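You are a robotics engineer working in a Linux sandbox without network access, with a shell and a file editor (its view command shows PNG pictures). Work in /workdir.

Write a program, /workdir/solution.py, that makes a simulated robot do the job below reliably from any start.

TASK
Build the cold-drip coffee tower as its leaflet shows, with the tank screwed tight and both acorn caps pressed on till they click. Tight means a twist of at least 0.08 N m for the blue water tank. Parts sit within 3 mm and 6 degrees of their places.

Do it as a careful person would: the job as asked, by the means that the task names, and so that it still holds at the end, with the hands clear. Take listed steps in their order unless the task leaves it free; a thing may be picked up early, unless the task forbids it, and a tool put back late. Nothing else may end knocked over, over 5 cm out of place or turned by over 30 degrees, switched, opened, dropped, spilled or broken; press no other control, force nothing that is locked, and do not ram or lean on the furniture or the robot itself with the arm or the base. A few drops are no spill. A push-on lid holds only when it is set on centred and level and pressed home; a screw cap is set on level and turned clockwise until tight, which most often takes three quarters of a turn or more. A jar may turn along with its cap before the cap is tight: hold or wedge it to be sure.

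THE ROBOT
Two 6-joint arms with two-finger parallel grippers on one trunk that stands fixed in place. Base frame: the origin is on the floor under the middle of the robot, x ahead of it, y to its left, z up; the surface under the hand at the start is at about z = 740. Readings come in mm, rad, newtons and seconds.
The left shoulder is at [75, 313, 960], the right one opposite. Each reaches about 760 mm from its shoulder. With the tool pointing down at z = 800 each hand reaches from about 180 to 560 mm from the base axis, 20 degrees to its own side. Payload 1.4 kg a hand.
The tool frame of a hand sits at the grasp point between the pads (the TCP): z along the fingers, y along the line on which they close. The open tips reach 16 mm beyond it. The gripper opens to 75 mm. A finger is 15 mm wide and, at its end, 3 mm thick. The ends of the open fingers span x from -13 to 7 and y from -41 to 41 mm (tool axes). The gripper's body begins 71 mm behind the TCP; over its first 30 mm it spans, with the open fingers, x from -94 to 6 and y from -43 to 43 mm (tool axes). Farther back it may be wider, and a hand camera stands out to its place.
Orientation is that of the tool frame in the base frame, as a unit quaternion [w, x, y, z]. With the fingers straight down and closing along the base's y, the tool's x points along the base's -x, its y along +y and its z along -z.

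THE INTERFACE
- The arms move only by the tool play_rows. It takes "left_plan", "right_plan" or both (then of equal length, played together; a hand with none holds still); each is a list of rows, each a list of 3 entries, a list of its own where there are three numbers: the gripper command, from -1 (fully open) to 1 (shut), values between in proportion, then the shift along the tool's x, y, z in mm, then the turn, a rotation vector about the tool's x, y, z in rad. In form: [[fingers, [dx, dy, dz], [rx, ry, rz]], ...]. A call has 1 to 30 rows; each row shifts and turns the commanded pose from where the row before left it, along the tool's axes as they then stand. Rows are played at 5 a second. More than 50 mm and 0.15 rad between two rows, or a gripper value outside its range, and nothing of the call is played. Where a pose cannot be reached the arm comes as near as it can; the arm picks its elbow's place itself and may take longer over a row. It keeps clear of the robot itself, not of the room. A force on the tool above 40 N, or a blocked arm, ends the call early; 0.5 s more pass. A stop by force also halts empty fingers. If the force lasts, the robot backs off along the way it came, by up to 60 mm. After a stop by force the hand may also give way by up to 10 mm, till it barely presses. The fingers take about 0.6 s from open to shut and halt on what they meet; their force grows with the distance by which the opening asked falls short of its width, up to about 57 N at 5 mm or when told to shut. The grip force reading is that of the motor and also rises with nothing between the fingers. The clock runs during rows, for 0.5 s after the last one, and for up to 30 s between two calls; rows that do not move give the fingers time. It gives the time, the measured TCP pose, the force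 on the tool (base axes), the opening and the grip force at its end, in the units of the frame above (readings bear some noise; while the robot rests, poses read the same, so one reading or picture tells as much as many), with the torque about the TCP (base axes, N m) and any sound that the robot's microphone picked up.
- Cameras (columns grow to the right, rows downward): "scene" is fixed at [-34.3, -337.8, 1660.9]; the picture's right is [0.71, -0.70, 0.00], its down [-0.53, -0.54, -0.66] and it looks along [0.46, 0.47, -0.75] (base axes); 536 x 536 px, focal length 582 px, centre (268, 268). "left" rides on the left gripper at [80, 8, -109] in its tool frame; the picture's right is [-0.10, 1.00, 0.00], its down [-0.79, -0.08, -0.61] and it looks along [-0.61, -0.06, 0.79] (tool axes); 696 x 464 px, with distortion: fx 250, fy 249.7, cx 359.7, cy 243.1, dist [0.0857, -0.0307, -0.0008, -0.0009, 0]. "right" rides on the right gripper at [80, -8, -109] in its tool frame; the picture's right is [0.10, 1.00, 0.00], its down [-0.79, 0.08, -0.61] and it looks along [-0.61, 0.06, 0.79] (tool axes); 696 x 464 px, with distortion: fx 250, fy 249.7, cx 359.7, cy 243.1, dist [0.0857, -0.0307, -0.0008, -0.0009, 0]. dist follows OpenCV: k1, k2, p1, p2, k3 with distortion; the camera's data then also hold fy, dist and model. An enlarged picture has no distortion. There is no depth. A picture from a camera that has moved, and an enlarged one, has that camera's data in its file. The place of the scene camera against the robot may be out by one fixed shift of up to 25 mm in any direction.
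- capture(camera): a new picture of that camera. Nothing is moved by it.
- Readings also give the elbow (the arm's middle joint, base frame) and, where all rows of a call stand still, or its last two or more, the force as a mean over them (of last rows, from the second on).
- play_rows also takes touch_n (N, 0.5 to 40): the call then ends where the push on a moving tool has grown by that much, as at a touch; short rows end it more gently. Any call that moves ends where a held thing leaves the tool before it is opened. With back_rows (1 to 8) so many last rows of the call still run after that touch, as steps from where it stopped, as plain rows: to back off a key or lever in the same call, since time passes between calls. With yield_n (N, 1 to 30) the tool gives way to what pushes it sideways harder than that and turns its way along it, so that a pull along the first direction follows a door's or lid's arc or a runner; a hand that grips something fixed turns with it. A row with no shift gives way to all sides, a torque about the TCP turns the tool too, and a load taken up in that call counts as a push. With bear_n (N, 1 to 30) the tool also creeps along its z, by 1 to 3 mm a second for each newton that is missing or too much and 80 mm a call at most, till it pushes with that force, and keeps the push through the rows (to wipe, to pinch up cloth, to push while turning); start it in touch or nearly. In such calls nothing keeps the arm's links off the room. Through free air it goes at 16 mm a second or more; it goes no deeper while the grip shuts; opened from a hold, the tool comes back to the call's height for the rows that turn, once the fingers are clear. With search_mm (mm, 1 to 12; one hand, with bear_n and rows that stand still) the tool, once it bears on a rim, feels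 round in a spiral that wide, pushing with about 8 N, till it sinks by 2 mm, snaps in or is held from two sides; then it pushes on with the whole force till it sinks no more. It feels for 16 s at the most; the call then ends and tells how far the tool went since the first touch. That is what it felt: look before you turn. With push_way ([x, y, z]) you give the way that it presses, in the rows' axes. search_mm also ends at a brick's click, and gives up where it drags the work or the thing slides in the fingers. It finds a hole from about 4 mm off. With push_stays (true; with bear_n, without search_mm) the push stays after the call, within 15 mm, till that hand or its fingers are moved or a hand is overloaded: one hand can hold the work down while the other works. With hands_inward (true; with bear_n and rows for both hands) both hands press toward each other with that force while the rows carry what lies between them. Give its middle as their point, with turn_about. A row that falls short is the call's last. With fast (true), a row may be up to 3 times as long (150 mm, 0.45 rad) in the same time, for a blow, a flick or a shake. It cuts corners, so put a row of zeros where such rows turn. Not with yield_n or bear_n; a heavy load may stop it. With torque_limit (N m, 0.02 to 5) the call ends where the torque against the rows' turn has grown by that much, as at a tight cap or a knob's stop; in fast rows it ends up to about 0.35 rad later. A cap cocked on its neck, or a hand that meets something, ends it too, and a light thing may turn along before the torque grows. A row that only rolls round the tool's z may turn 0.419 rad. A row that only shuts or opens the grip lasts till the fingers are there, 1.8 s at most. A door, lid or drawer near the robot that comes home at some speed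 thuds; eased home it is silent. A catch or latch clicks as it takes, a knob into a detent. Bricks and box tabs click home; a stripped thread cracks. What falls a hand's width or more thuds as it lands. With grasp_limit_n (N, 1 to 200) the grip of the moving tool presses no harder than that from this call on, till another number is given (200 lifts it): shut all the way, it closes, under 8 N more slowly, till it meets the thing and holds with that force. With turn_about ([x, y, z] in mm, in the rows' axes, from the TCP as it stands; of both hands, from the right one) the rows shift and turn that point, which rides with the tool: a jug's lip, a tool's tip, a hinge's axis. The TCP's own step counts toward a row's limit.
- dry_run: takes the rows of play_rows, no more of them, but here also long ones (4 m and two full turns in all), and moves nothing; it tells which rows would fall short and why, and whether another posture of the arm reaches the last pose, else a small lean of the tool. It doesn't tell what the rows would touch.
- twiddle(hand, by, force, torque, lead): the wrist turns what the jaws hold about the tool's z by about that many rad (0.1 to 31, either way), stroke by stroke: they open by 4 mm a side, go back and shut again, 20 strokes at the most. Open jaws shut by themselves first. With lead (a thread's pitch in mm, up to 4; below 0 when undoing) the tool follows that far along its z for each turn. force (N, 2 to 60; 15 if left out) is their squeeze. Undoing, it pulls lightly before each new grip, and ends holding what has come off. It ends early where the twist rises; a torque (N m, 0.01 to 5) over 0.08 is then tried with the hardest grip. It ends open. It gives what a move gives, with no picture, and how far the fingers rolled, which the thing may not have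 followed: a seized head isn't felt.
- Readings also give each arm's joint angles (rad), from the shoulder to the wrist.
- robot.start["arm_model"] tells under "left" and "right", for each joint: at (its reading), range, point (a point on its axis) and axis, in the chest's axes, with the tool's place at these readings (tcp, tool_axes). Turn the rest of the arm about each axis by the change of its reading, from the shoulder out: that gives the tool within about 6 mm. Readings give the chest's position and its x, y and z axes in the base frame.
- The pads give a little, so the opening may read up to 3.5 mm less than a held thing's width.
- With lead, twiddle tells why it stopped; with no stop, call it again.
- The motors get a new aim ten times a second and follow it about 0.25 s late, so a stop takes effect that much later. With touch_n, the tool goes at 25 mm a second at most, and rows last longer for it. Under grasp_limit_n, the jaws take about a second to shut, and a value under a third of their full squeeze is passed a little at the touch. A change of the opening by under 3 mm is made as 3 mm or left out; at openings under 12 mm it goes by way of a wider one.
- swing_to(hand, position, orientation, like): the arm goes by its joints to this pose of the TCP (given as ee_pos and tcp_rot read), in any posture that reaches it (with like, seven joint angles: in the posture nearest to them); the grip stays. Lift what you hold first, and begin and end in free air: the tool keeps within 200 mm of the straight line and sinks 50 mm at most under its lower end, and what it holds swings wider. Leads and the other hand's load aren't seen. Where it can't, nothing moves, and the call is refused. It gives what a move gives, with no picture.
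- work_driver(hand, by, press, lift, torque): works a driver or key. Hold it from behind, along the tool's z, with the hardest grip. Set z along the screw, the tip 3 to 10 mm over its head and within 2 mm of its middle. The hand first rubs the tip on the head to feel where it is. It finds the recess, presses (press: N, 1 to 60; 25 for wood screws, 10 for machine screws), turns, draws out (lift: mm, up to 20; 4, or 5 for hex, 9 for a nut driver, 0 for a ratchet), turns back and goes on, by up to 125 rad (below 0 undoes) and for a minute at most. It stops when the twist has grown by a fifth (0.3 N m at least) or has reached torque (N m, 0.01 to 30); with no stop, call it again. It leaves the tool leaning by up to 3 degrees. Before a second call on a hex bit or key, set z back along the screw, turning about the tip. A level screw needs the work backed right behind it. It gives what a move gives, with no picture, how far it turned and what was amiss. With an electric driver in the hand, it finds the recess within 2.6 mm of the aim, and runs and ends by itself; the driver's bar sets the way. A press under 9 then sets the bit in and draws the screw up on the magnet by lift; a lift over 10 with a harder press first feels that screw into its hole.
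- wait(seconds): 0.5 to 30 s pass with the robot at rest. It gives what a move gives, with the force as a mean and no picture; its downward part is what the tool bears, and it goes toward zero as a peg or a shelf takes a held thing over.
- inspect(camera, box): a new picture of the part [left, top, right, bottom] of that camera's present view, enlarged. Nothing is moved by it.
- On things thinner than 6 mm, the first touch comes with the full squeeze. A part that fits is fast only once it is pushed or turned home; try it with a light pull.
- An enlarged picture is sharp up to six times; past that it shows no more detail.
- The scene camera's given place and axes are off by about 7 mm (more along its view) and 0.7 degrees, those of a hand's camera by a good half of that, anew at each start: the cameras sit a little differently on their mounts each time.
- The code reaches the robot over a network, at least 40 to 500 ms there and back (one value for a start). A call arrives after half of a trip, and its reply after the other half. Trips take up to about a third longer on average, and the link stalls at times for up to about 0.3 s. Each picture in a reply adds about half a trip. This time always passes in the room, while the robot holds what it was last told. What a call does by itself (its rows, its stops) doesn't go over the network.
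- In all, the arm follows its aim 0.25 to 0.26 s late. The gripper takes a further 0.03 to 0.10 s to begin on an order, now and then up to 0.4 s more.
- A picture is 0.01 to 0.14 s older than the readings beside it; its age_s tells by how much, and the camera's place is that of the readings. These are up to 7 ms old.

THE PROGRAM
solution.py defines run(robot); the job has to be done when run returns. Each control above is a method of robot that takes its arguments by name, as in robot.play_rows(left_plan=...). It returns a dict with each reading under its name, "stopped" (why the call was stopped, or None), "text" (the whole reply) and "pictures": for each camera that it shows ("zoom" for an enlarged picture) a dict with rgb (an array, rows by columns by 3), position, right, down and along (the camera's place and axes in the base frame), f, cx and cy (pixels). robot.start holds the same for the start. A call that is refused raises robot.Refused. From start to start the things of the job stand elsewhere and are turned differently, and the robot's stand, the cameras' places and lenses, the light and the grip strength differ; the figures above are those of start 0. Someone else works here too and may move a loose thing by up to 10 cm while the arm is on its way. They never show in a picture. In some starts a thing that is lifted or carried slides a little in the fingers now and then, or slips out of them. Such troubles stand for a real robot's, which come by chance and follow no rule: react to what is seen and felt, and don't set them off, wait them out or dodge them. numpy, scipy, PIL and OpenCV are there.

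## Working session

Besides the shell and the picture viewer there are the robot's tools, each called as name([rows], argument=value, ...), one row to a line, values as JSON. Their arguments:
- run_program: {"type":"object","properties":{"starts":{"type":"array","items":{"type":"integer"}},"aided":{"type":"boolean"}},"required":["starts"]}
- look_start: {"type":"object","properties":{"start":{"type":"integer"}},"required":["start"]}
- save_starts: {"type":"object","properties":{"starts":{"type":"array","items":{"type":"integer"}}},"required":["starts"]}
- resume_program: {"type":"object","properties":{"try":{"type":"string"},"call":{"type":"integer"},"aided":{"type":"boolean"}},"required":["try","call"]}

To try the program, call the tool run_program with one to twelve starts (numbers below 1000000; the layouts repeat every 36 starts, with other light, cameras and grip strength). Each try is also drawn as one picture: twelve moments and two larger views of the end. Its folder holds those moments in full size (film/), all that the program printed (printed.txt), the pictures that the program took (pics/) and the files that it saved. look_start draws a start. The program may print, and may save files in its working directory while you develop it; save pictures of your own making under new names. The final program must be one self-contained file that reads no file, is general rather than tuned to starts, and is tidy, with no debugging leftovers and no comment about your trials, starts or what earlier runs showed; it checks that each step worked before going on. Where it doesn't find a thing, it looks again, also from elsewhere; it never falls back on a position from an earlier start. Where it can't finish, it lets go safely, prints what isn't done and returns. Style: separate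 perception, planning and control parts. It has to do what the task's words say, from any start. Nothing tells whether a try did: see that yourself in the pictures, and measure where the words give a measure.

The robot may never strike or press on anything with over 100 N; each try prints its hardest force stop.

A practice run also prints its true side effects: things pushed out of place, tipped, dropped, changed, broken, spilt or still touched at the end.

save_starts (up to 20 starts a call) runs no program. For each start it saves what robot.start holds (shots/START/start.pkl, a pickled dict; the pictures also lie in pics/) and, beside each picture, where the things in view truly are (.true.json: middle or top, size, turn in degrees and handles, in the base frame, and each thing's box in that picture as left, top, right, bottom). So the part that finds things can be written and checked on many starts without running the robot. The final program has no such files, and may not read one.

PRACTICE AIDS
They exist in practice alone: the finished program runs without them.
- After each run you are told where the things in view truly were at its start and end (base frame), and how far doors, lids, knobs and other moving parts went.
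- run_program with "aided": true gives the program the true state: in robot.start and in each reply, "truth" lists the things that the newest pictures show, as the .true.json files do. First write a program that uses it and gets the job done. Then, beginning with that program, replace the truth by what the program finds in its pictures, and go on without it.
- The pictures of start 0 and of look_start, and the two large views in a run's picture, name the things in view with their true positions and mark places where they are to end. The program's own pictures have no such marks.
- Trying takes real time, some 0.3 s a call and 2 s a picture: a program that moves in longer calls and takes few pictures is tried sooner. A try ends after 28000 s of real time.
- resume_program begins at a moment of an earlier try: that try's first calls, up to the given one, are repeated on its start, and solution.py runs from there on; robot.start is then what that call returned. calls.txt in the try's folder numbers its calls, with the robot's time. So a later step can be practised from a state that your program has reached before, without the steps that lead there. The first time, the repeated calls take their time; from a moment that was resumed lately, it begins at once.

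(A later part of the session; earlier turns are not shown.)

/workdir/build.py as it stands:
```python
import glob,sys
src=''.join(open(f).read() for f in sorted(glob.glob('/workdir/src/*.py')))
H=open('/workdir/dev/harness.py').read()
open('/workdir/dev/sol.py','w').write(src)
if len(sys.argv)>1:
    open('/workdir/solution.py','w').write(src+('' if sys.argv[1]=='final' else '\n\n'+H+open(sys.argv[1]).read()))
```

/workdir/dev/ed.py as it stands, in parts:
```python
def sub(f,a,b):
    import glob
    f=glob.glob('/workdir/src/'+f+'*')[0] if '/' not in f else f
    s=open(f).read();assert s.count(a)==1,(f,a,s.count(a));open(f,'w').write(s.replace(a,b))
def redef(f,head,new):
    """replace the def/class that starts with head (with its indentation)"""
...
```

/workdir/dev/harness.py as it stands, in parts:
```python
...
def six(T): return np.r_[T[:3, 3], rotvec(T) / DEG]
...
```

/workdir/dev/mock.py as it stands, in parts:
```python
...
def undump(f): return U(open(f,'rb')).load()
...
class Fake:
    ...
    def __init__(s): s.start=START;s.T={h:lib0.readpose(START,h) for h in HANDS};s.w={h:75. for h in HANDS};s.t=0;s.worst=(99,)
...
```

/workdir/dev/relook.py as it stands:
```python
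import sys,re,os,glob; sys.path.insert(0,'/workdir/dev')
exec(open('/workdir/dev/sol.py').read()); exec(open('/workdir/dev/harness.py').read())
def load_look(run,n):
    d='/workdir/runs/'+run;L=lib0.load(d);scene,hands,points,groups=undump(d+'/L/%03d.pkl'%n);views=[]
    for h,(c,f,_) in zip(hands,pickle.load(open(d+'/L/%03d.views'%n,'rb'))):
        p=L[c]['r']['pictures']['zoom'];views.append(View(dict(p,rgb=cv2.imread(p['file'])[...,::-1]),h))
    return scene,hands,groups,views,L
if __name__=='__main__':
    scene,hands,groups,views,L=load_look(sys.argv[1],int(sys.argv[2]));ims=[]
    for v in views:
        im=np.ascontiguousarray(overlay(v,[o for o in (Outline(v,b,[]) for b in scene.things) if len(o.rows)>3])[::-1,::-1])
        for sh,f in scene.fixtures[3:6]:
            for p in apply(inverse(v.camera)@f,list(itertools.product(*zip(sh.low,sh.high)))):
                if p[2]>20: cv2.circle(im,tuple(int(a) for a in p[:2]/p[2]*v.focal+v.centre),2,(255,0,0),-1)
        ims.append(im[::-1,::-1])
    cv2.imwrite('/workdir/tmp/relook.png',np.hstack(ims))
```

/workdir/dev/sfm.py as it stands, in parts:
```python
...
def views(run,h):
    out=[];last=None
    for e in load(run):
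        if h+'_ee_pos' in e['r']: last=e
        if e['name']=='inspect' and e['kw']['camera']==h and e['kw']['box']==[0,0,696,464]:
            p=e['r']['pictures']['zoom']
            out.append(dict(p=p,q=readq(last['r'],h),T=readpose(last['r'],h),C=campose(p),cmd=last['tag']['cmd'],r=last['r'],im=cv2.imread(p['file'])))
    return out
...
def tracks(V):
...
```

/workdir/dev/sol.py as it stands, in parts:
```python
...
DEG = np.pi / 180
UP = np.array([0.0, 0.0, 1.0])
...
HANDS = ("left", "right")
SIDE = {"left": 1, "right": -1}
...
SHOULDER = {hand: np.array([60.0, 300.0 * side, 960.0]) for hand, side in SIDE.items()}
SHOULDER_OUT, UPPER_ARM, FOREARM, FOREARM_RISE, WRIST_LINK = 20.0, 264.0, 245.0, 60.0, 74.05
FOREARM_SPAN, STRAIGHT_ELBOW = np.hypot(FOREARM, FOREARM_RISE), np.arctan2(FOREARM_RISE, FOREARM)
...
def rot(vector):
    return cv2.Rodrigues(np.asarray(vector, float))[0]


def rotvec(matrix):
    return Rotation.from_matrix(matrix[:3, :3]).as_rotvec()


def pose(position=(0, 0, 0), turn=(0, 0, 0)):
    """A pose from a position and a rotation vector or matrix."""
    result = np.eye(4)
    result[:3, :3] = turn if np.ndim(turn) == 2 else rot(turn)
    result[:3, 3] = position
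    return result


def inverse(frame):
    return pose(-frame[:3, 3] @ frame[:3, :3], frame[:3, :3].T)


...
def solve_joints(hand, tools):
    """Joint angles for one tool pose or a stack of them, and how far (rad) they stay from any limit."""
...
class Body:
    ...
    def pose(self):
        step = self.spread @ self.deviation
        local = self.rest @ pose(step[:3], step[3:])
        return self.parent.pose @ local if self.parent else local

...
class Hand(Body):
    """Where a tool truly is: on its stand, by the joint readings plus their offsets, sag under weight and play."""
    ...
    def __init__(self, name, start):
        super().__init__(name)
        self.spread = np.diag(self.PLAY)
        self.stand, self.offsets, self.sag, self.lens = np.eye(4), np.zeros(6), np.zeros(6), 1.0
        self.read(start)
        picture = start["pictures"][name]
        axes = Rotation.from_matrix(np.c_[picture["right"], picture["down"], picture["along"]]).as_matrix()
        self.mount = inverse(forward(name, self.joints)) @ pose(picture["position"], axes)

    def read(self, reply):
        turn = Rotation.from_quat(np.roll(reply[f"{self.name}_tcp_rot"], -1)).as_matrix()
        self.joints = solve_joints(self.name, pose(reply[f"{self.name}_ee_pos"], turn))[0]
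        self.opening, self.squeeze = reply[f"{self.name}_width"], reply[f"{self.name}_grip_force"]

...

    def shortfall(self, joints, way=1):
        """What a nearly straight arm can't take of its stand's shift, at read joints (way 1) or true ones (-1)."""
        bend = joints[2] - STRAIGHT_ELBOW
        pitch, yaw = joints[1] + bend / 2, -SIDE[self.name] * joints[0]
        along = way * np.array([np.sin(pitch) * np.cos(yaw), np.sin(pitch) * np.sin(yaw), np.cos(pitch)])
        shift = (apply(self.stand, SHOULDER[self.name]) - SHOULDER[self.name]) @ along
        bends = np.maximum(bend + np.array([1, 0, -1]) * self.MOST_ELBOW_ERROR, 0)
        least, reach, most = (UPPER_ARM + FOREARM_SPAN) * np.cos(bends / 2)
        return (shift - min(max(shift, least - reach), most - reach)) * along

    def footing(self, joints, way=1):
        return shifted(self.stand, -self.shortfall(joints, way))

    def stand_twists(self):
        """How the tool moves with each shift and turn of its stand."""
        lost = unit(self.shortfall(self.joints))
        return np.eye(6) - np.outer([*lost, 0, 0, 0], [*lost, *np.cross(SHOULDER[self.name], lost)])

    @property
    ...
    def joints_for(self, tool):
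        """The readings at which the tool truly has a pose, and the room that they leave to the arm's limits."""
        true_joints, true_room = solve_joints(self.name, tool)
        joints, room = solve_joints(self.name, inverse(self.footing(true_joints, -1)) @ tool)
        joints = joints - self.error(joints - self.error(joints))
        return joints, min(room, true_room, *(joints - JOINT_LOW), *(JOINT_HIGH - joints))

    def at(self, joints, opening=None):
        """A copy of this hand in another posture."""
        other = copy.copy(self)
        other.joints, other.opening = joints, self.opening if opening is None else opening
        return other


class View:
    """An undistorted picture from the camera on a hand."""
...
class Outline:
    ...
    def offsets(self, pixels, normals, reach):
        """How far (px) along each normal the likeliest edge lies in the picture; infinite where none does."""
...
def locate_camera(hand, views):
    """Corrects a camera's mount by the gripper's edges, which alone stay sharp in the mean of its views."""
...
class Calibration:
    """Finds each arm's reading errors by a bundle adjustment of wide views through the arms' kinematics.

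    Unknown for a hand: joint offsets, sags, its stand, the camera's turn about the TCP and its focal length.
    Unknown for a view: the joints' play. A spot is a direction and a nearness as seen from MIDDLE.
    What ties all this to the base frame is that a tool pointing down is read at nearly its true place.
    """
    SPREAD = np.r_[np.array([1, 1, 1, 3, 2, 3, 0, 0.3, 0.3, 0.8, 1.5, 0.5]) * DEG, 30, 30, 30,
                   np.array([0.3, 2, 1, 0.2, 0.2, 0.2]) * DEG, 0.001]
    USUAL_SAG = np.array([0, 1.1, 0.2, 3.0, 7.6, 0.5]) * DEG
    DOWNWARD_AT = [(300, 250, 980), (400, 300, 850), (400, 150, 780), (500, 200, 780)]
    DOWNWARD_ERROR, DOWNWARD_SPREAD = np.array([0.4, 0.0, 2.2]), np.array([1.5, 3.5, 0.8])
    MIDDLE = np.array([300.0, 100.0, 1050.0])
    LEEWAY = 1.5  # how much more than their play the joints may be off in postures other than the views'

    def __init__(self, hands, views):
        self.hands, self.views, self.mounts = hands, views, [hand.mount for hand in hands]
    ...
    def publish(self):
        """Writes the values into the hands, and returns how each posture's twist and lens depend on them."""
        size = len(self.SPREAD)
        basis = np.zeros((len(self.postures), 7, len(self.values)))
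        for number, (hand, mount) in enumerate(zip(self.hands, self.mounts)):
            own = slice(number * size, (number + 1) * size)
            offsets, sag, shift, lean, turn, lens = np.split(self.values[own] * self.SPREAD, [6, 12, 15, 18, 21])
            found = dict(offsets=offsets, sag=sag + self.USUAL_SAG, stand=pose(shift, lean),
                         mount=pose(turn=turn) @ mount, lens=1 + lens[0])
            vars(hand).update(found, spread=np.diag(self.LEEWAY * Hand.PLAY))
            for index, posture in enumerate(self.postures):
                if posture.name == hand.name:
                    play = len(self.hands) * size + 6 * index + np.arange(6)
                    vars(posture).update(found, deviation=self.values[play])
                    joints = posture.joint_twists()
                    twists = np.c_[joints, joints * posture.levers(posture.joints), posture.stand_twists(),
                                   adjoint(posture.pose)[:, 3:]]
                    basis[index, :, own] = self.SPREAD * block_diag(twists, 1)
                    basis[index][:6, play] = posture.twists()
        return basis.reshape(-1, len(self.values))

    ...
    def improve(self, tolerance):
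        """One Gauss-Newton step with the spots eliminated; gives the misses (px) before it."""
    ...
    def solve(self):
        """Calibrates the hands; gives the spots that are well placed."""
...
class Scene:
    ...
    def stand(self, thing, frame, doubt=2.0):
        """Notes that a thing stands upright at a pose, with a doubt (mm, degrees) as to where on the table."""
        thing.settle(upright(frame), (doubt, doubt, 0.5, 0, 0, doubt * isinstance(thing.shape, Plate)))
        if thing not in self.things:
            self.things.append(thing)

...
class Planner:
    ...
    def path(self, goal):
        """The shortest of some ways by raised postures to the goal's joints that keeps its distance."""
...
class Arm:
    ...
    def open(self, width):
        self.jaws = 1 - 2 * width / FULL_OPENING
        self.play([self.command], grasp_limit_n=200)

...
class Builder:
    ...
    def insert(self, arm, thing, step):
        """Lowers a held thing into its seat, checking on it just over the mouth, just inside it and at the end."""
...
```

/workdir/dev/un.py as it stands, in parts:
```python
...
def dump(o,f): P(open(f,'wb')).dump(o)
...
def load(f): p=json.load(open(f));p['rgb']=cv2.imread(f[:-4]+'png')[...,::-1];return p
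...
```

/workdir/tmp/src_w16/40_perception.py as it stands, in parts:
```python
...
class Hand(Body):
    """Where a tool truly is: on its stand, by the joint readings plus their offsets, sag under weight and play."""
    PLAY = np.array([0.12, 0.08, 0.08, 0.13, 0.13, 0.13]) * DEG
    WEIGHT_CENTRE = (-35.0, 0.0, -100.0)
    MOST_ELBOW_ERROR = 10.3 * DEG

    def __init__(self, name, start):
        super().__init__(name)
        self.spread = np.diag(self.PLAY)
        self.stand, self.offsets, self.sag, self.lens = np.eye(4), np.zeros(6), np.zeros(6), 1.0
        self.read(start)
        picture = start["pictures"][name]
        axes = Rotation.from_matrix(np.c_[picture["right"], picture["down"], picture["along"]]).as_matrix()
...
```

```bash
cd /workdir && cat > dev/stretch.py <<'E'
import sys; sys.path.insert(0,'/workdir/dev')
from relook import *
out={}
for run in sorted(glob.glob('/workdir/runs/102_*')):
    L=lib0.load(run);hands={n:Hand(n,L[0]['r']) for n in HANDS};views=[];cnt=dict(left=0,right=0)
    for e in L[1:]:
        if e['name']=='inspect':
            n=e['kw']['camera'];p=e['r']['pictures']['zoom'];h=copy.copy(hands[n]);cnt[n]+=1;h.extra=cnt[n]>10
            if h.extra: h.spread=np.eye(6)*4*DEG
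            views.append(View(dict(p,rgb=cv2.imread(p['file'])[...,::-1]),h))
        else:
            for h in hands.values(): h.read(e['r'])
    for n,h in hands.items(): locate_camera(h,[v for v in views if v.hand.name==n and not v.hand.extra])
    C=Calibration(list(hands.values()),views);C.solve();m=C.improve(0.4);C.publish()
    print(run[-8:],*[(n,h.offsets/DEG,six(h.stand)) for n,h in hands.items()])
    out[run]=[(v.hand.name,v.hand.joints,v.hand.pose,v.hand.extra) for v in views],hands
    for i,v in enumerate(views):
        h=v.hand
        if h.extra:
            M=hands[h.name].at(h.joints).pose;d=h.pose[:3,3]-M[:3,3];Y=rot(-SIDE[h.name]*h.joints[0]*UP)
            print('  ',h.name[0],'b %.2f n%3d'%(h.joints[2]-STRAIGHT_ELBOW,((m<0.7)&(C.view_of==i)).sum()),'err',d@Y,rotvec(h.pose@inverse(M))@Y/DEG,'dq',(solve_joints(h.name,h.pose)[0]-h.joints)/DEG)
pickle.dump({k:v[0] for k,v in out.items()},open('/workdir/tmp/stretch.pkl','wb'))
E
python3 dev/stretch.py | sed 's/array//g' | cut -c1-200
```

```text
start118 ('left', ([-0. , -0.4, -0.2, -3.4, -0.2,  1.8]), ([-7.3,  4.4, -0.2,  0.1, -0.5,  0.1])) ('right', ([-0.3,  0.4,  0.1,  1.1, -2.9,  2.4]), ([25.5, -6.2, -2. , -0.1, -1.1, -0.2]))
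   l b 1.12 n586 err [-1.6  1.3  0.1] [-0.1 -0.   0.1] dq [ 0.5 -4.2  5.7 -5.1  0.4  2.1]
   l b 0.86 n695 err [-1.3  1.2  0.1] [-0.1 -0.1  0.2] dq [ 0.5 -4.9  7.3 -6.1  0.5  2.2]
   l b 0.66 n787 err [-1.5  1.  -0.1] [-0.  -0.1  0.2] dq [ 0.5 -5.7  9.2 -7.1  0.5  2.2]
   l b 0.51 n820 err [ 1.6 -2.6 -2. ] [-0.   0.1 -0.4] dq [ 0.8 -5.4  9.3 -7.3  0.4  2. ]
   l b 0.39 n845 err [ 1.6 -6.8 -4.4] [-0.1  0.1 -0.9] dq [ 1.2 -5.4  9.9 -7.9  0.2  1.9]
   l b 0.31 n844 err [  2.  -10.4  -6.5] [-0.1  0.3 -1.3] dq [ 1.5 -5.   9.5 -7.7  0.2  1.9]
   l b 0.25 n815 err [  1.9 -12.5  -7.6] [-0.1  0.4 -1.4] dq [ 1.7 -5.   9.7 -7.9  0.2  1.9]
   l b 0.18 n802 err [  1.9 -14.4  -9. ] [-0.1  0.4 -1.7] dq [ 1.9 -5.1 10.3 -8.3  0.1  1.8]
   l b 0.28 n415 err [  4.3 -18.7  -8.3] [ 0.   0.5 -1.6] dq [ 1.4 -5.1  9.7 -7.9 -0.4  1.6]
   l b 0.45 n418 err [  3.1 -10.5  -4.2] [-0.   0.3 -0.8] dq [ 0.5 -5.3  9.2 -7.4 -0.5  1.6]
   l b 0.69 n401 err [-0.8 -2.  -0.9] [-0.1  0.  -0.1] dq [-0.4 -5.5  8.4 -6.7 -0.6  1.5]
   r b 0.86 n395 err [-0.7 -1.3  1.3] [-0.   0.1 -0.2] dq [-1.2  0.9 -1.6  2.4 -2.7  1.6]
   r b 0.62 n522 err [-0.4 -1.4  1.4] [-0.  -0.  -0.2] dq [-1.2  1.3 -2.3  2.6 -2.7  1.6]
   r b 0.47 n597 err [-0.3 -1.5  0.8] [-0.  -0.1 -0.1] dq [-1.2  1.6 -2.7  2.7 -2.7  1.5]
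   r b 0.34 n619 err [-0.4 -0.8  1. ] [-0.  -0.1 -0.1] dq [-1.1  2.  -3.7  3.2 -2.7  1.6]
   r b 0.25 n585 err [-0.5 -1.3  0.4] [-0.1  0.  -0.2] dq [-1.1  3.3 -6.2  4.6 -2.6  1.7]
start122 ('left', ([-0. ,  0.1, -0.1, -2.9, -0.3,  1.1]), ([ 3.8,  3.3, -0.4,  0.1, -1. ,  0.1])) ('right', ([ 0. , -0. ,  0.5, -3. ,  0. ,  1.4]), ([ 5.1, -2. ,  1.8, -0. , -0.9,  0. ]))
   l b 1.11 n587 err [-0.6  1.8 -0.2] [-0.  -0.1  0.2] dq [ 0.5 -3.2  4.5 -4.2  0.7  1.4]
   l b 0.86 n725 err [-0.4  1.3  0.1] [-0.  -0.1  0.1] dq [ 0.5 -3.6  5.4 -4.7  0.6  1.4]
   l b 0.66 n809 err [-0.4  1.5  0.2] [-0.  -0.   0.1] dq [ 0.5 -4.2  6.6 -5.3  0.6  1.3]
   l b 0.50 n820 err [-0.3  0.1  0.2] [-0.  -0.1  0.1] dq [ 0.6 -5.   8.5 -6.4  0.7  1.4]
   l b 0.40 n811 err [ 0.4  3.2 -1.4] [0.  0.1 0.2] dq [ 0.3 -5.2  9.4 -6.8  0.6  1.3]
   l b 0.30 n836 err [ 1.8 10.7 -3.4] [-0.1  0.2  0.9] dq [-0.5 -4.9  9.2 -6.9  0.5  1.3]
   l b 0.21 n793 err [ 1.2 15.1 -5.7] [-0.1  0.3  1.2] dq [-0.9 -5.1 10.  -7.4  0.4  1.2]
   l b 0.18 n788 err [ 1.  17.9 -6.6] [-0.1  0.4  1.5] dq [-1.2 -5.  10.2 -7.5  0.4  1.2]
   l b 0.23 n471 err [ 0.7 11.1 -7.6] [-0.   0.3  1.3] dq [-1.5 -5.2 10.2 -7.7 -0.5  1. ]
   l b 0.45 n500 err [-0.2  2.4 -1.7] [0.  0.  0.3] dq [-0.6 -5.5  9.4 -7.  -0.5  1. ]
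   l b 0.69 n497 err [-0.5  0.5 -0.9] [-0.  -0.1  0.1] dq [-0.5 -4.6  7.1 -5.7 -0.6  0.9]
   r b 0.85 n380 err [ 0.2 -1.6  1.2] [-0.1  0.  -0.3] dq [ 0.5 -3.   4.  -3.6  0.9  1.7]
   r b 0.61 n545 err [-0.2 -1.5  1. ] [-0.   0.  -0.3] dq [ 0.5 -3.6  5.6 -4.4  0.9  1.7]
   r b 0.46 n581 err [-0.8 -1.6  0.3] [ 0.  -0.1 -0.3] dq [ 0.5 -4.7  8.  -5.9  0.9  1.7]
   r b 0.33 n561 err [ 0.6 -2.9 -1.3] [ 0.1 -0.  -0.3] dq [ 0.3 -4.9  8.9 -6.5  0.6  1.6]
   r b 0.21 n559 err [ 1.8 -5.7 -3.6] [ 0.2  0.2 -0.5] dq [ 0.  -4.9  9.5 -6.9  0.5  1.6]
_start22 ('left', ([-0.2, -0.2,  0.5,  2.1, -0.8, -3.6]), ([22.8, -4.9, -0.9, -0.1, -0.7, -0. ])) ('right', ([ 0.3, -0.2, -0. , -3.5,  1.6, -0.6]), ([-7.9, -2.9,  1.5, -0.2, -0.5,  0.2]))
   l b 1.10 n461 err [-0.6  1.9  0.7] [ 0.  -0.   0.1] dq [-0.6  2.2 -3.6  3.9 -0.8 -4. ]
   l b 0.85 n533 err [-0.6  2.1  0.6] [ 0.1 -0.2  0.2] dq [-0.5  2.7 -4.5  4.3 -0.6 -3.9]
   l b 0.66 n593 err [-0.6  2.2  0.4] [ 0.1 -0.1  0.1] dq [-0.5  3.5 -6.1  5.1 -0.7 -3.9]
   l b 0.53 n582 err [-1.   2.3  0.2] [ 0.  -0.2  0.1] dq [-0.6  4.2 -7.6  5.9 -0.7 -3.9]
   l b 0.43 n610 err [-0.2  0.5  0.3] [ 0.1 -0.  -0.1] dq [-0.4  5.  -9.   6.7 -0.7 -4. ]
   l b 0.32 n584 err [-0.3 -4.1  0.5] [-0.   0.1 -0.4] dq [ 0.1  5.3 -9.7  7.2 -0.7 -3.8]
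   l b 0.27 n555 err [-0.4 -6.  -0. ] [-0.   0.1 -0.5] dq [  0.2   5.6 -10.2   7.4  -0.7  -3.8]
   l b 0.21 n533 err [ -0.5 -10.6  -0.3] [-0.1  0.3 -0.9] dq [  0.7   6.6 -12.3   8.7  -0.7  -3.7]
   l b 0.28 n463 err [-0.6 -6.7 -1.1] [-0.   0.4 -0.8] dq [ 0.9  5.1 -9.2  7.3 -1.  -3.2]
   l b 0.46 n484 err [-1.  -1.8 -1.3] [-0.   0.1 -0.2] dq [ 0.5  4.6 -8.3  6.5 -0.9 -3. ]
   l b 0.69 n497 err [-1.1 -1.8 -0.9] [ 0.   0.2 -0.1] dq [ 0.5  3.3 -5.5  5.2 -0.8 -3. ]
   r b 0.84 n466 err [-0.6 -1.6  0.6] [ 0.  -0.1 -0.2] dq [ 1.3 -3.9  5.7 -5.1  2.4 -0. ]
   r b 0.58 n635 err [-0.6 -1.6  0.5] [-0.  -0.  -0.3] dq [ 1.3 -4.8  7.7 -6.1  2.6  0.1]
   r b 0.44 n633 err [-0.5 -2.  -0.1] [ 0.1 -0.1 -0.2] dq [ 1.2 -5.7  9.8 -7.3  2.4 -0.1]
   r b 0.34 n652 err [ 1.2 -3.9 -2.1] [-0.   0.1 -0.3] dq [ 1.  -5.4  9.8 -7.5  2.4 -0.1]
   r b 0.20 n606 err [ 2.1 -7.2 -5.2] [ 0.1  0.1 -0.3] dq [ 0.6 -5.   9.8 -7.8  2.1 -0.4]
_start28 ('left', ([ 0.1,  0.1, -0. , -4.4,  0.6,  0.6]), ([-2.9,  1.6,  0.9,  0. , -1. , -0.1])) ('right', ([-0.2,  0.3,  0.4, -1.4, -1.3, -3.3]), ([18.6,  0. , -0.8, -0.1, -1.3, -0.1]))
   l b 1.12 n585 err [-0.9  1.2  0.1] [ 0. -0.  0.] dq [ 1.2 -4.7  6.4 -6.2  1.7  1.1]
   l b 0.87 n707 err [-0.5  0.7  0.4] [ 0.  -0.2  0.1] dq [ 1.2 -5.3  7.9 -7.1  1.8  1.2]
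   l b 0.68 n840 err [-0.5  0.5 -0.4] [-0.1 -0.  -0. ] dq [ 1.2 -5.9  9.5 -7.9  1.6  1.1]
   l b 0.52 n843 err [ 1.8  3.7 -3.5] [-0.   0.2  0.2] dq [ 0.9 -5.5  9.5 -8.2  1.6  1. ]
   l b 0.43 n849 err [ 2.5  6.7 -6.3] [-0.2  0.4  0.4] dq [ 0.5 -5.   9.2 -8.2  1.4  1. ]
   l b 0.34 n861 err [ 2.3  9.1 -8.1] [-0.1  0.4  0.5] dq [ 0.3 -5.1  9.8 -8.6  1.4  0.8]
   l b 0.26 n869 err [  2.1  11.2 -10.3] [-0.1  0.6  0.7] dq [ 0.  -5.  10.1 -8.9  1.3  0.8]
   l b 0.18 n797 err [  2.5  13.4 -11.8] [-0.2  0.6  0.8] dq [-0.2 -4.9 10.2 -9.   1.2  0.7]
   l b 0.26 n566 err [  3.1   4.3 -12.1] [0.  0.7 0.7] dq [-0.6 -4.5  9.1 -8.4  0.4  0.5]
   l b 0.47 n614 err [ 2.9  2.5 -6.5] [-0.   0.4  0.5] dq [-0.5 -5.   8.8 -8.   0.3  0.5]
   l b 0.70 n603 err [ 1.2  1.4 -1.5] [0.  0.2 0.4] dq [-0.4 -5.6  8.6 -7.4  0.3  0.5]
   r b 0.86 n443 err [ 0.4 -1.1 -0.1] [-0.   0.1 -0.3] dq [ 0.3 -0.7  0.8 -1.  -0.2 -3.1]
   r b 0.61 n562 err [ 0.3 -0.9  0.9] [-0.1 -0.  -0.3] dq [ 0.3 -0.9  1.1 -1.2 -0.1 -3. ]
   r b 0.47 n667 err [ 0.2 -0.8  0.5] [-0.  -0.  -0.2] dq [ 0.3 -1.   1.4 -1.4 -0.2 -3.1]
   r b 0.35 n675 err [ 0.2 -1.   0.5] [ 0.  -0.2 -0.3] dq [ 0.3 -1.6  2.7 -2.3 -0.2 -3.1]
   r b 0.21 n643 err [-0.  -1.2  0.1] [ 0.  -0.2 -0.2] dq [ 0.2 -2.2  4.1 -2.9 -0.3 -3.1]
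_start72 ('left', ([-0.3,  0. , -0.1,  4.5, -1.6,  1.5]), ([30.8,  7.8, -5.2,  0.1, -0.8, -0.1])) ('right', ([ 0. ,  0.1, -0. ,  3.9, -1.7, -0.5]), ([25.3, -7.9, -3.3, -0.4, -0.5, -0.1]))
   l b 1.11 n620 err [-1.2  1.2 -0.3] [0.1 0.1 0.1] dq [-1.9  3.1 -4.2  5.9 -1.9 -0.2]
   l b 0.87 n782 err [-0.5  2.1  0.1] [0.1 0.1 0.1] dq [-1.9  3.9 -5.8  6.8 -1.9 -0.2]
   l b 0.67 n873 err [-1.1  2.2 -0.2] [0.1 0.1 0.2] dq [-1.8  4.7 -7.5  7.8 -1.8 -0. ]
   l b 0.52 n891 err [-1.5  1.8 -0.8] [0.1 0.1 0.1] dq [-1.7  5.7 -9.5  8.7 -1.8  0. ]
   l b 0.43 n895 err [-1.6 -2.3 -1. ] [-0.   0.3 -0. ] dq [ -1.3   6.  -10.1   9.2  -1.8   0.3]
   l b 0.32 n906 err [-1.5 -6.  -1. ] [-0.2  0.4 -0.2] dq [ -1.    6.3 -10.6   9.5  -1.9   0.6]
   l b 0.24 n885 err [ -1.9 -11.   -1.3] [-0.3  0.6 -0.5] dq [ -0.5   7.7 -13.6  11.3  -1.8   0.8]
   l b 0.17 n889 err [ -1.6 -10.9  -1.2] [-0.4  0.6 -0.4] dq [-0.5  5.7 -9.5  9.1 -1.9  0.9]
   l b 0.27 n563 err [-1.9 -9.3 -0.5] [-0.   0.7 -0.8] dq [  0.3   7.8 -13.6  11.1  -1.9   1.3]
   l b 0.46 n580 err [-1.8 -6.3 -1.5] [-0.1  0.6 -0.5] dq [ -0.    6.1 -10.1   9.   -2.    1.3]
   l b 0.70 n570 err [-1.9 -2.3 -1.3] [-0.1  0.2 -0.2] dq [-0.4  5.6 -8.9  8.  -2.1  1.1]
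   r b 0.87 n268 err [-1.4 -2.4  1.3] [-0.1  0.  -0.2] dq [-1.2  4.3 -6.9  7.2 -1.6 -1.7]
   r b 0.62 n373 err [-1.3 -2.3  1.4] [-0.2 -0.  -0.1] dq [-1.1  5.7 -9.8  8.6 -1.5 -1.7]
   r b 0.46 n415 err [ 0.  -1.4  1.9] [-0.2  0.1 -0.1] dq [ -1.    7.1 -12.5  10.1  -1.5  -1.6]
   r b 0.33 n398 err [-0.2  2.   2.2] [0.  0.2 0.1] dq [ -0.7  10.2 -18.9  13.5  -1.6  -1.5]
   r b 0.23 n391 err [-0.6  4.5  2.3] [0.1 0.3 0.2] dq [ -0.5   7.3 -13.1  10.7  -1.6  -1.2]
_start90 ('left', ([-0. , -0. ,  0.1,  3.1,  0.2, -1.1]), ([23.3,  1.2, -2.7,  0.1, -0.6, -0.1])) ('right', ([-0.2, -0. , -0. ,  0.8, -0.6, -5. ]), ([11.4,  1.9,  0.3, -0.1, -0.4, -0.1]))
   l b 1.11 n606 err [-0.9  1.6 -0. ] [-0.   0.   0.1] dq [-0.7  2.8 -4.1  4.8  0.2 -1.8]
   l b 0.87 n744 err [-0.7  2.2  0. ] [-0.  -0.   0.1] dq [-0.7  3.4 -5.3  5.4  0.1 -1.9]
   l b 0.66 n813 err [-1.   1.9 -0.1] [ 0.1 -0.   0.1] dq [-0.6  4.1 -6.9  6.2  0.3 -1.9]
   l b 0.53 n843 err [-0.7  1.8 -0.2] [ 0.  -0.   0.1] dq [-0.6  5.3 -9.1  7.4  0.2 -1.8]
   l b 0.42 n864 err [-1.  -1.6 -0. ] [-0.   0.1 -0.2] dq [-0.2  5.3 -9.2  7.6  0.2 -1.7]
   l b 0.34 n895 err [-1.2 -4.9 -0. ] [-0.2  0.3 -0.4] dq [  0.    5.9 -10.4   8.4   0.1  -1.6]
   l b 0.24 n851 err [-1.2 -8.   0. ] [-0.2  0.3 -0.6] dq [  0.4   7.5 -13.8  10.2   0.2  -1.5]
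   l b 0.21 n843 err [-1.3 -9.2  0.2] [-0.3  0.4 -0.7] dq [  0.5   6.5 -11.7   9.2   0.1  -1.5]
   l b 0.27 n476 err [-0.6 -7.9 -1.3] [-0.   0.4 -0.9] dq [ 1.2  5.5 -9.6  8.   0.1 -0.9]
   l b 0.46 n459 err [-0.9 -3.5 -1.4] [-0.   0.3 -0.4] dq [ 0.7  5.3 -9.1  7.6  0.1 -1. ]
   l b 0.70 n472 err [-1.3 -2.1 -1.4] [ 0.   0.  -0.2] dq [ 0.6  4.  -6.5  6.   0.2 -0.9]
   r b 0.85 n426 err [-0.2 -1.8  0.2] [-0.  -0.1 -0.3] dq [-0.3  1.3 -2.2  2.1 -0.1 -4.8]
   r b 0.63 n537 err [ 0.2 -1.5  0.7] [-0.  -0.1 -0.2] dq [-0.2  1.9 -3.6  2.8 -0.2 -4.9]
   r b 0.47 n632 err [ 0.1 -1.6  0.6] [ 0.  -0.1 -0.2] dq [-0.3  2.4 -4.6  3.3 -0.2 -4.9]
   r b 0.37 n635 err [-0.3 -1.8  0.1] [ 0.1 -0.1 -0.2] dq [-0.3  3.  -5.7  3.9 -0.3 -5. ]
   r b 0.26 n607 err [-0.3 -1.8 -0.1] [ 0.1 -0.1 -0.2] dq [-0.3  3.8 -7.2  4.5 -0.3 -5. ]
```

```bash
cd /workdir && cat dev/ed.py && grep -n "shortfall\|\.stand\b" src/*.py dev/mock.py | cut -c1-140 && python3 - <<'E'
import sys; sys.path.insert(0,'dev')
from ed import *
redef('40','    def shortfall','''    def lengthwise(self, joints):
        """How far each shift and turn of the stand moves the shoulder along a nearly straight arm."""
        pitch, yaw = joints[1] + (joints[2] - STRAIGHT_ELBOW) / 2, -SIDE[self.name] * joints[0]
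        x, y, z = np.sin(pitch) * np.cos(yaw), np.sin(pitch) * np.sin(yaw), np.cos(pitch)
        return np.array([x, y, z, *(SHOULDER[self.name] @ [[0, -z, y], [z, 0, -x], [-y, x, 0]])])

    def share(self, joints, way=1):
        """How much of the stand's shift and turn holds at read joints (way 1) or true ones (-1); less as the arm stretches."""
        shift = way * self.lengthwise(joints) @ self.stand
        bends = np.maximum(joints[2] - STRAIGHT_ELBOW - np.array([0, np.sign(shift) * self.MOST_ELBOW_ERROR]), 0)
        most = (UPPER_ARM + FOREARM_SPAN) * np.ptp(np.cos(bends / 2))
        return most / abs(shift) if abs(shift) > most else 1.0
''')
redef('40','    def footing','''    def footing(self, joints, way=1):
        return pose(*(self.share(joints, way) * self.stand).reshape(2, 3))
''')
redef('40','    def stand_twists','''    def stand_twists(self):
        """How the tool moves with each shift and turn of its stand."""
        share, lengthwise = self.share(self.joints), self.lengthwise(self.joints)
        return share * (np.eye(6) - np.outer(self.stand, lengthwise) / (lengthwise @ self.stand)) if share < 1 else np.eye(6)
''')
sub('40','self.lens = np.eye(4), np.zeros(6)','self.lens = np.zeros(6), np.zeros(6)')
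sub('42','''            offsets, sag, shift, lean, turn, lens = np.split(self.values[own] * self.SPREAD, [6, 12, 15, 18, 21])
            found = dict(offsets=offsets, sag=sag + self.USUAL_SAG, stand=pose(shift, lean),
                         mount=pose(turn=turn) @ mount, lens=1 + lens[0])
''','''            offsets, sag, stand, turn, lens = np.split(self.values[own] * self.SPREAD, [6, 12, 18, 21])
            found = dict(offsets=offsets, sag=sag + self.USUAL_SAG, stand=stand, mount=pose(turn=turn) @ mount, lens=1 + lens[0])
''')
sub('42','np.array([1, 1, 1, 3, 2, 3, 0,','np.array([3, 1, 1, 3, 2, 3, 0,')
sub('42','np.array([0.3, 2, 1, 0.2,','np.array([0.3, 2, 3, 0.2,')
E
python3 build.py; cat > dev/stretch.py <<'E'
import sys; sys.path.insert(0,'/workdir/dev')
from relook import *
USED=dict(left=(17,19),right=(13,15));SHOW=0
exec(sys.argv[1])
ft=feature_tracks;allerr=[]
for run in sorted(glob.glob('/workdir/runs/102_*')):
    L=lib0.load(run);hands={n:Hand(n,L[0]['r']) for n in HANDS};views=[];cnt=dict(left=0,right=0)
    for e in L[1:]:
        if e['name']=='inspect':
            n=e['kw']['camera'];p=e['r']['pictures']['zoom'];h=copy.copy(hands[n]);cnt[n]+=1;h.extra=cnt[n]>10
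            if h.extra and cnt[n] not in USED[n]: h.spread=np.eye(6)*4*DEG
            views.append(View(dict(p,rgb=cv2.imread(p['file'])[...,::-1]),h))
        else:
            for h in hands.values(): h.read(e['r'])
    cache=run+'/tracks.pkl'
    if not os.path.exists(cache):
        for n,h in hands.items(): locate_camera(h,[v for v in views if v.hand.name==n and not v.hand.extra])
        pickle.dump((ft(views),[h.mount for h in hands.values()]),open(cache,'wb'))
    tr,mounts=pickle.load(open(cache,'rb'))
    for h,m in zip(hands.values(),mounts): h.mount=m
    Calibration.__init__.__globals__['feature_tracks']=lambda v:tr
    C=Calibration(list(hands.values()),views);C.solve();m=C.improve(0.4);C.publish()
    E=[]
    for i,v in enumerate(views):
        h=v.hand
        if h.extra:
            M=hands[h.name].at(h.joints).pose;d=h.pose[:3,3]-M[:3,3];Y=rot(-SIDE[h.name]*h.joints[0]*UP);E.append(d@Y)
            back=hands[h.name].at(hands[h.name].joints_for(M)[0]).pose
            if SHOW: print('  ',h.name[0],'b %.2f s %.2f'%(h.joints[2]-STRAIGHT_ELBOW,h.share(h.joints)),'err',d@Y,'inv',(back-M)[:3,3]@Y)
    allerr+=E
    print(run[-8:],(m<0.7).sum(),'%.0f'%(C.values@C.values),'max',np.abs(E).max(0),*[(h.offsets[:3]/DEG,np.r_[h.stand[:3],h.stand[3:]/DEG]) for n,h in hands.items()])
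print('rms',np.sqrt(np.mean(np.square(allerr),0)).round(2).tolist())
E
python3 dev/stretch.py pass | sed 's/array//g' | cut -c1-220
```

```text
def sub(f,a,b):
    import glob
    f=glob.glob('/workdir/src/'+f+'*')[0] if '/' not in f else f
    s=open(f).read();assert s.count(a)==1,(f,a,s.count(a));open(f,'w').write(s.replace(a,b))
def redef(f,head,new):
    """replace the def/class that starts with head (with its indentation)"""
    import glob,re
    f=glob.glob('/workdir/src/'+f+'*')[0] if '/' not in f else f
    L=open(f).read().split('\n');I=[i for i,l in enumerate(L) if l.startswith(head)];assert len(I)==1,(f,head,I)
    i=I[0];ind=len(head)-len(head.lstrip());j=i+1
    while j<len(L) and (not L[j].strip() or len(L[j])-len(L[j].lstrip())>ind): j+=1
    while not L[j-1].strip(): j-=1
    if not new:
        while j<len(L)-1 and not L[j].strip(): j+=1
    open(f,'w').write('\n'.join(L[:i]+(new.strip('\n').split('\n') if new else [])+L[j:]))
src/40_perception.py:49:        self.stand, self.offsets, self.sag, self.lens = np.eye(4), np.zeros(6), np.zeros(6), 1.0
src/40_perception.py:73:    def shortfall(self, joints, way=1):
src/40_perception.py:78:        shift = (apply(self.stand, SHOULDER[self.name]) - SHOULDER[self.name]) @ along
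src/40_perception.py:84:        return shifted(self.stand, -self.shortfall(joints, way))
src/40_perception.py:88:        lost = unit(self.shortfall(self.joints))
src/44_scene.py:67:                self.stand(thing, shifted(thing.pose, (TABLE_Z - thing.position[2]) * UP))
src/44_scene.py:79:        self.stand(thing, thing.pose)
src/44_scene.py:137:                    self.stand(Body(name, SHAPES[name]), frame)
src/44_scene.py:145:        self.stand(valve, pose(valve.position, block.pose[:3, :3]))
src/44_scene.py:150:        self.stand(base, pose(base.position, yaw_of(base.pose) % np.pi * UP))
src/70_job.py:113:        self.scene.stand(thing, thing.pose, doubt)
src/70_job.py:194:        self.scene.stand(thing, self.stood_at[thing])
src/70_job.py:215:        self.scene.stand(thing, frame)
src/70_job.py:328:            self.scene.stand(self.scene.tower.pop(step), thing.pose)
src/70_job.py:348:        self.scene.stand(shelf, shifted(shelf.pose, pull))
src/70_job.py:359:            return self.scene.stand(post, post.pose)
start118 14139 66 max [1.2 3.9 1.2] (([ 3.3, -0.1, -0.2]), ([15.4,  0.1, -0.4,  0.1, -0.9,  3.5])) (([-0.9,  0.5,  0.1]), ([27.2, -6.1, -2.6, -0. , -1.4,  0.4]))
start122 14143 50 max [1.2 3.4 1.2] (([-3.3,  0.3, -0.2]), ([-9.9,  6.2, -1.2,  0.1, -1.2, -3.2])) (([-1.4,  0.2,  0.2]), ([-1.1, -3.1,  0.6,  0. , -1.1,  1.3]))
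_start22 12797 58 max [0.8 2.3 1.3] (([ 1.1, -0.2,  0.4]), ([29.4, -4.9, -1.2, -0.1, -0.7,  1.2])) (([-0.3, -0.1, -0.2]), ([-10.8,  -2. ,   1.4,  -0.1,  -0.5,   0.6]))
_start28 15638 56 max [1.4 1.7 1.3] (([-1. ,  0.2,  0.1]), ([-5.9,  1.2,  0.8, -0. , -1.2, -1.2])) (([-0.6,  0.3, -0.2]), ([17. ,  1.2, -2.6, -0. , -1.4,  0.2]))
_start72 13168 77 max [2.3 5.6 1.3] (([ 0.6,  0.2, -0.1]), ([39.8,  8.4, -6.2,  0.2, -1.1,  0.8])) (([-0.3,  0.2,  0. ]), ([26.9, -6.2, -4. , -0.3, -0.7,  0.1]))
_start90 14007 60 max [1.  2.5 1.2] (([1. , 0. , 0.2]), ([30. ,  0.3, -2.4,  0.1, -0.7,  1.1])) (([-0.8, -0. ,  0. ]), ([ 7.7,  1.8,  0.9, -0.1, -0.4,  0.5]))
rms [0.65, 1.69, 0.65]
```

```bash
cd /workdir && for e in 9 9.6 11; do python3 dev/stretch.py "Hand.MOST_ELBOW_ERROR=$e*DEG" | tail -1; done; python3 dev/stretch.py "SHOW=1" | sed 's/array//g' | cut -c1-100 | awk '/start118/{c++} c==0{print} /start28/{f=1;next} f&&/start72/{f=0} f{print}'
```

```text
rms [0.55, 1.73, 0.62]
rms [0.56, 1.66, 0.62]
rms [0.77, 1.74, 0.67]
   l b 1.12 s 1.00 err [-1.2  1.4  0.5] inv [ 0. -0.  0.]
   l b 0.86 s 1.00 err [-0.9  1.4  0.7] inv [ 0. -0.  0.]
   l b 0.66 s 1.00 err [-1.1  1.2  0.6] inv [ 0. -0.  0.]
   l b 0.51 s 0.92 err [ 0.7 -0.2 -0.6] inv [ 0.  -0.1 -0. ]
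   l b 0.39 s 0.75 err [ 0.2  0.6 -0.5] inv [ 0. -0. -0.]
   l b 0.31 s 0.62 err [ 0.4  1.  -0.7] inv [-0.  0.  0.]
   l b 0.25 s 0.52 err [ 0.1  1.7 -0.5] inv [-0.   0.1  0. ]
   l b 0.18 s 0.41 err [-0.1  3.1 -0.3] inv [-0.   0.1  0. ]
   l b 0.28 s 0.57 err [ 0.2 -1.9 -1. ] inv [ 0. -0. -0.]
   l b 0.45 s 0.83 err [ 1.  -3.9 -1.2] inv [ 0.2 -0.4 -0.1]
   l b 0.69 s 1.00 err [-0.2 -1.6  0. ] inv [ 0. -0.  0.]
   r b 0.86 s 1.00 err [-0.3 -1.   1. ] inv [-0.  0. -0.]
   r b 0.62 s 1.00 err [-0.  -1.1  1.2] inv [-0.  0. -0.]
   r b 0.47 s 1.00 err [ 0.1 -1.2  0.6] inv [-0.  0. -0.]
   r b 0.34 s 1.00 err [ 0.  -0.5  0.8] inv [-0.  0. -0.]
   r b 0.25 s 1.00 err [-0.1 -1.   0.2] inv [-0.  0. -0.]
   l b 1.11 s 1.00 err [-0.8  0.9 -0.1] inv [-0. -0. -0.]
   l b 0.87 s 1.00 err [-0.2  1.8  0.5] inv [-0. -0. -0.]
   l b 0.67 s 1.00 err [-0.7  1.9  0.3] inv [-0. -0. -0.]
   l b 0.52 s 1.00 err [-1.3  1.5 -0.3] inv [-0. -0. -0.]
   l b 0.43 s 0.85 err [-1.6  0.5 -0.8] inv [0.4 0.6 0.1]
   l b 0.32 s 0.59 err [-0.5  2.2 -0.6] inv [0.2 0.3 0.1]
   l b 0.24 s 0.38 err [-0.   1.7 -0.7] inv [0.1 0.2 0. ]
   l b 0.17 s 0.20 err [ 1.1  5.6 -0.2] inv [0. 0. 0.]
   l b 0.27 s 0.31 err [ 0.3 -1.4  0.1] inv [0. 0. 0.]
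   l b 0.46 s 0.63 err [-0.9 -2.2 -1.3] inv [0.1 0.  0. ]
   l b 0.70 s 1.00 err [-2.3 -2.4 -1.2] inv [-0.  0. -0.]
   r b 0.87 s 1.00 err [-0.7 -1.5  0.9] inv [-0.  0. -0.]
   r b 0.62 s 1.00 err [-1.2 -1.2  0.8] inv [-0.  0. -0.]
   r b 0.46 s 0.80 err [-0.4 -2.   0.4] inv [ 0.1 -0.1  0. ]
   r b 0.33 s 0.52 err [-0.  -0.9  0.2] inv [ 0.1 -0.   0. ]
   r b 0.23 s 0.30 err [ 0.1 -0.1 -0. ] inv [ 0. -0.  0.]
```

```bash
cd /workdir && sed -i 's/MOST_ELBOW_ERROR = 10.3/MOST_ELBOW_ERROR = 9.6/' src/40_perception.py && cat >> dev/harness.py <<'E'
def _old_hand(self, d):
    vars(self).update(d)
    if np.ndim(self.stand) == 2: self.stand = np.r_[self.stand[:3, 3], rotvec(self.stand)]
Hand.__setstate__ = _old_hand
E
python3 build.py; cat > tmp/g4.py <<'E'
import sys; sys.path.insert(0,'/workdir/dev')
from relook import *
for run in sorted(glob.glob('runs/101_*')+glob.glob('runs/098_*')):
    L=lib0.load(run);txt=open(run+'/out.txt').read()
    for blk in txt.split('STEP ')[1:]:
        if 'shelf' not in blk[:25] or 'CHECKPOINT' not in blk: continue
        looks=re.findall(r'look (\d+) c(\d+)',blk);o=[]
        for n,c in looks:
            scene,hands,_,groups=undump(run+'/L/%03d.pkl'%int(n));t=groups[-1][-1]
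            if t.parent is hands[0]:
                T=[x for x in L[int(c)-len(hands)]['r'].get('truth') or [] if x['name']==t.name]
                o.append('%.0f/%s/%.1f'%(np.arcsin(hands[0].pose[2,1])/DEG,T[0]['tilt'] if T else '?',hands[0].opening))
        print(run[5:],blk[2:8],hands[0].name[0],*o[:7])
E
python3 tmp/g4.py | cut -c1-150; head -30 dev/mock.py | cut -c1-200
```

```text
098_start72 round- l -1/1/57.2 -0/0/57.2 -1/1/57.2 -2/1/57.2 -2/1/57.2 -2/1/57.2
098_start72 square l 7/1/47.8 7/0/47.8 6/1/47.8 5/2/47.8 6/1/47.6
098_start73 round- l 1/0/57.1 1/1/57.1 -0/0/57.1 -1/1/57.1 -1/0/57.1
098_start73 square l -12/1/48.1 -14/1/48.1 -13/0/48.1 -13/0/48.1 -13/0/48.1
098_start74 round- l 0/0/57.5 0/2/57.5 -1/0/57.5 -2/1/57.5 -1/0/57.5
098_start74 square l 12/1/48.0 12/1/48.0 13/0/48.0 13/0/48.0 13/0/48.0 12/1/48.0
098_start77 round- l -6/1/57.7 -8/1/57.7 -7/0/57.7 -6/0/57.7 -6/1/57.7
098_start77 square l -13/1/47.9 -14/1/47.9 -14/0/47.9 -13/1/47.9 -13/1/47.9 -13/0/47.9
098_start80 round- l 0/1/57.1 -1/1/57.1 -0/0/57.1 -0/5/57.1 0/6/57.4 1/6/57.4 -0/0/57.4
098_start80 square l -12/1/47.9 -13/1/47.9 -13/0/47.9 -13/0/47.9 -12/1/47.9 -12/0/47.9
098_start81 round- l 1/0/57.2 1/0/57.2 0/0/57.2 0/0/57.2 -0/0/57.2 -0/0/57.2
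098_start81 square l -0/0/47.5 0/0/47.5 0/0/47.5 0/0/47.5 1/0/47.5
098_start84 round- l -0/0/57.4 -1/1/57.4 -0/0/57.4 -0/0/57.4 0/1/57.4 1/1/57.4
098_start84 square l 12/1/47.9 13/0/47.9 12/0/47.9 12/0/47.9 12/0/47.9
098_start85 round- l 1/1/57.2 0/0/57.2 -0/0/57.2 0/0/57.2 0/0/57.2 1/1/57.2
098_start85 square l -12/1/48.0 -12/1/48.0 -13/0/48.0 -13/1/48.0 -13/1/48.0 -13/0/48.0
098_start89 round- l 11/1/57.6 13/1/57.6 12/0/57.6 12/1/57.6 12/1/57.6 12/0/57.6
098_start89 square l 13/1/47.7 14/1/47.7 13/0/47.7 13/1/47.7 13/1/47.7
098_start90 round- l -12/3/57.6 -11/2/57.6 -9/1/57.6 -8/1/57.6 -8/1/57.6 -8/1/57.6
098_start90 square l 12/0/48.0 13/0/48.0 12/1/48.0 11/1/48.0 11/1/48.0 11/1/48.0
101_start108 round- l 8/0/57.6 8/1/57.6 7/0/57.6 7/0/57.6 7/0/57.6 7/0/57.6
101_start108 square l 20/18/13.9 17/16/13.9 17/16/13.9 17/18/13.6 15/16/13.9 16/16/13.6 17/15/13.6
101_start112 round- l -0/0/57.3 -0/1/57.3 1/0/57.3 1/0/57.3 1/0/57.3 1/0/57.3
101_start112 square l 20/0/16.0 21/1/16.0 19/0/16.0 19/0/16.0 20/1/16.0
101_start118 round- l -12/1/57.8 -13/0/57.8 -12/1/57.8 -12/1/57.8 -12/1/57.8 -12/0/57.8
101_start122 round- l -7/1/57.5 -6/1/57.5 -6/0/57.5 -7/0/57.5 -7/0/57.5 -6/1/57.5
101_start125 round- l 12/1/57.3 13/1/57.3 13/0/57.3 13/1/57.3 13/0/57.3
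101_start125 square l 29/1/16.4 30/1/16.4 30/0/16.4 30/0/16.4 30/0/16.4 30/0/16.4
101_start21 round- l -6/1/57.5 -8/1/57.5 -7/0/57.5 -6/0/57.5 -6/1/57.5
101_start21 square l -19/1/16.1 -20/1/16.1 -19/1/16.1 -19/1/16.1 -19/1/16.1 -19/0/15.9
101_start22 round- l -7/0/57.8 -7/1/57.8 -7/0/57.8 -7/0/57.8 -6/1/57.8 -6/1/57.8
101_start25 round- l 1/1/57.2 1/1/57.2 -0/0/57.2 -1/1/57.2 -1/1/57.2
101_start26 round- l -12/1/57.5 -13/0/57.5 -13/0/57.5 -12/1/57.5 -13/0/57.5 -13/1/57.5
101_start28 round- l 1/1/57.2 -0/0/57.2 -0/0/57.2 -1/1/57.2 -1/0/57.2
import sys; sys.path.insert(0,'/workdir/dev')
from data import *
import sol,traceback,glob
class U(pickle.Unpickler):
    def persistent_load(s,k): return SHAPES[k]
def undump(f): return U(open(f,'rb')).load()
START=pickle.load(open('/workdir/shots/0/start.pkl','rb'))
rng=np.random.default_rng(0)
class Fake:
    Refused=RuntimeError
    def __init__(s): s.start=START;s.T={h:lib0.readpose(START,h) for h in HANDS};s.w={h:75. for h in HANDS};s.t=0;s.worst=(99,)
    def reply(s):
        r=dict(stopped=None,text='',heard='snap')
        for h,T in s.T.items(): r[h+'_ee_pos']=T[:3,3];r[h+'_tcp_rot']=np.roll(Rotation.from_matrix(T[:3,:3]).as_quat(),1);r[h+'_width']=s.w[h];r[h+'_grip_force']=20;r[h+'_moment']=[0,0,0];r[h+'_wrist
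        return r
    def wait(s,**k): return s.reply()
    def play_rows(s,**k):
        for h in HANDS:
            for g,d,w in k.get(h+'_plan',[]):
                assert norm(np.array(d))<=50 and norm(np.array(w))<=0.15,'row too long'
                s.T[h]=s.T[h]@pose(d,w);s.t+=0.2
                assert solve_joints(h,s.T[h])[1]>0,'unreachable row'
                H=s.B.hands[h];p=apply(H.at(solve_joints(h,s.T[h])[0]).pose,PINCH)
                near=[PARTS[t.name].width for t in s.B.scene.things if t.name==s.name and norm((t.position-p)[:2])<22 and -5<(p-t.position)[2]<t.shape.height+5]
                s.w[h]=max([(1-g)*37.5]+near+[PARTS[t.name].width for t in s.B.scene.held_by(H)])
        s.t+=0.7;return s.reply()
class FakeFit:
    def support(s,*b): return 0.8
def look(self,hands,points,groups,*a,**k):
    t=groups[-1][-1]
```

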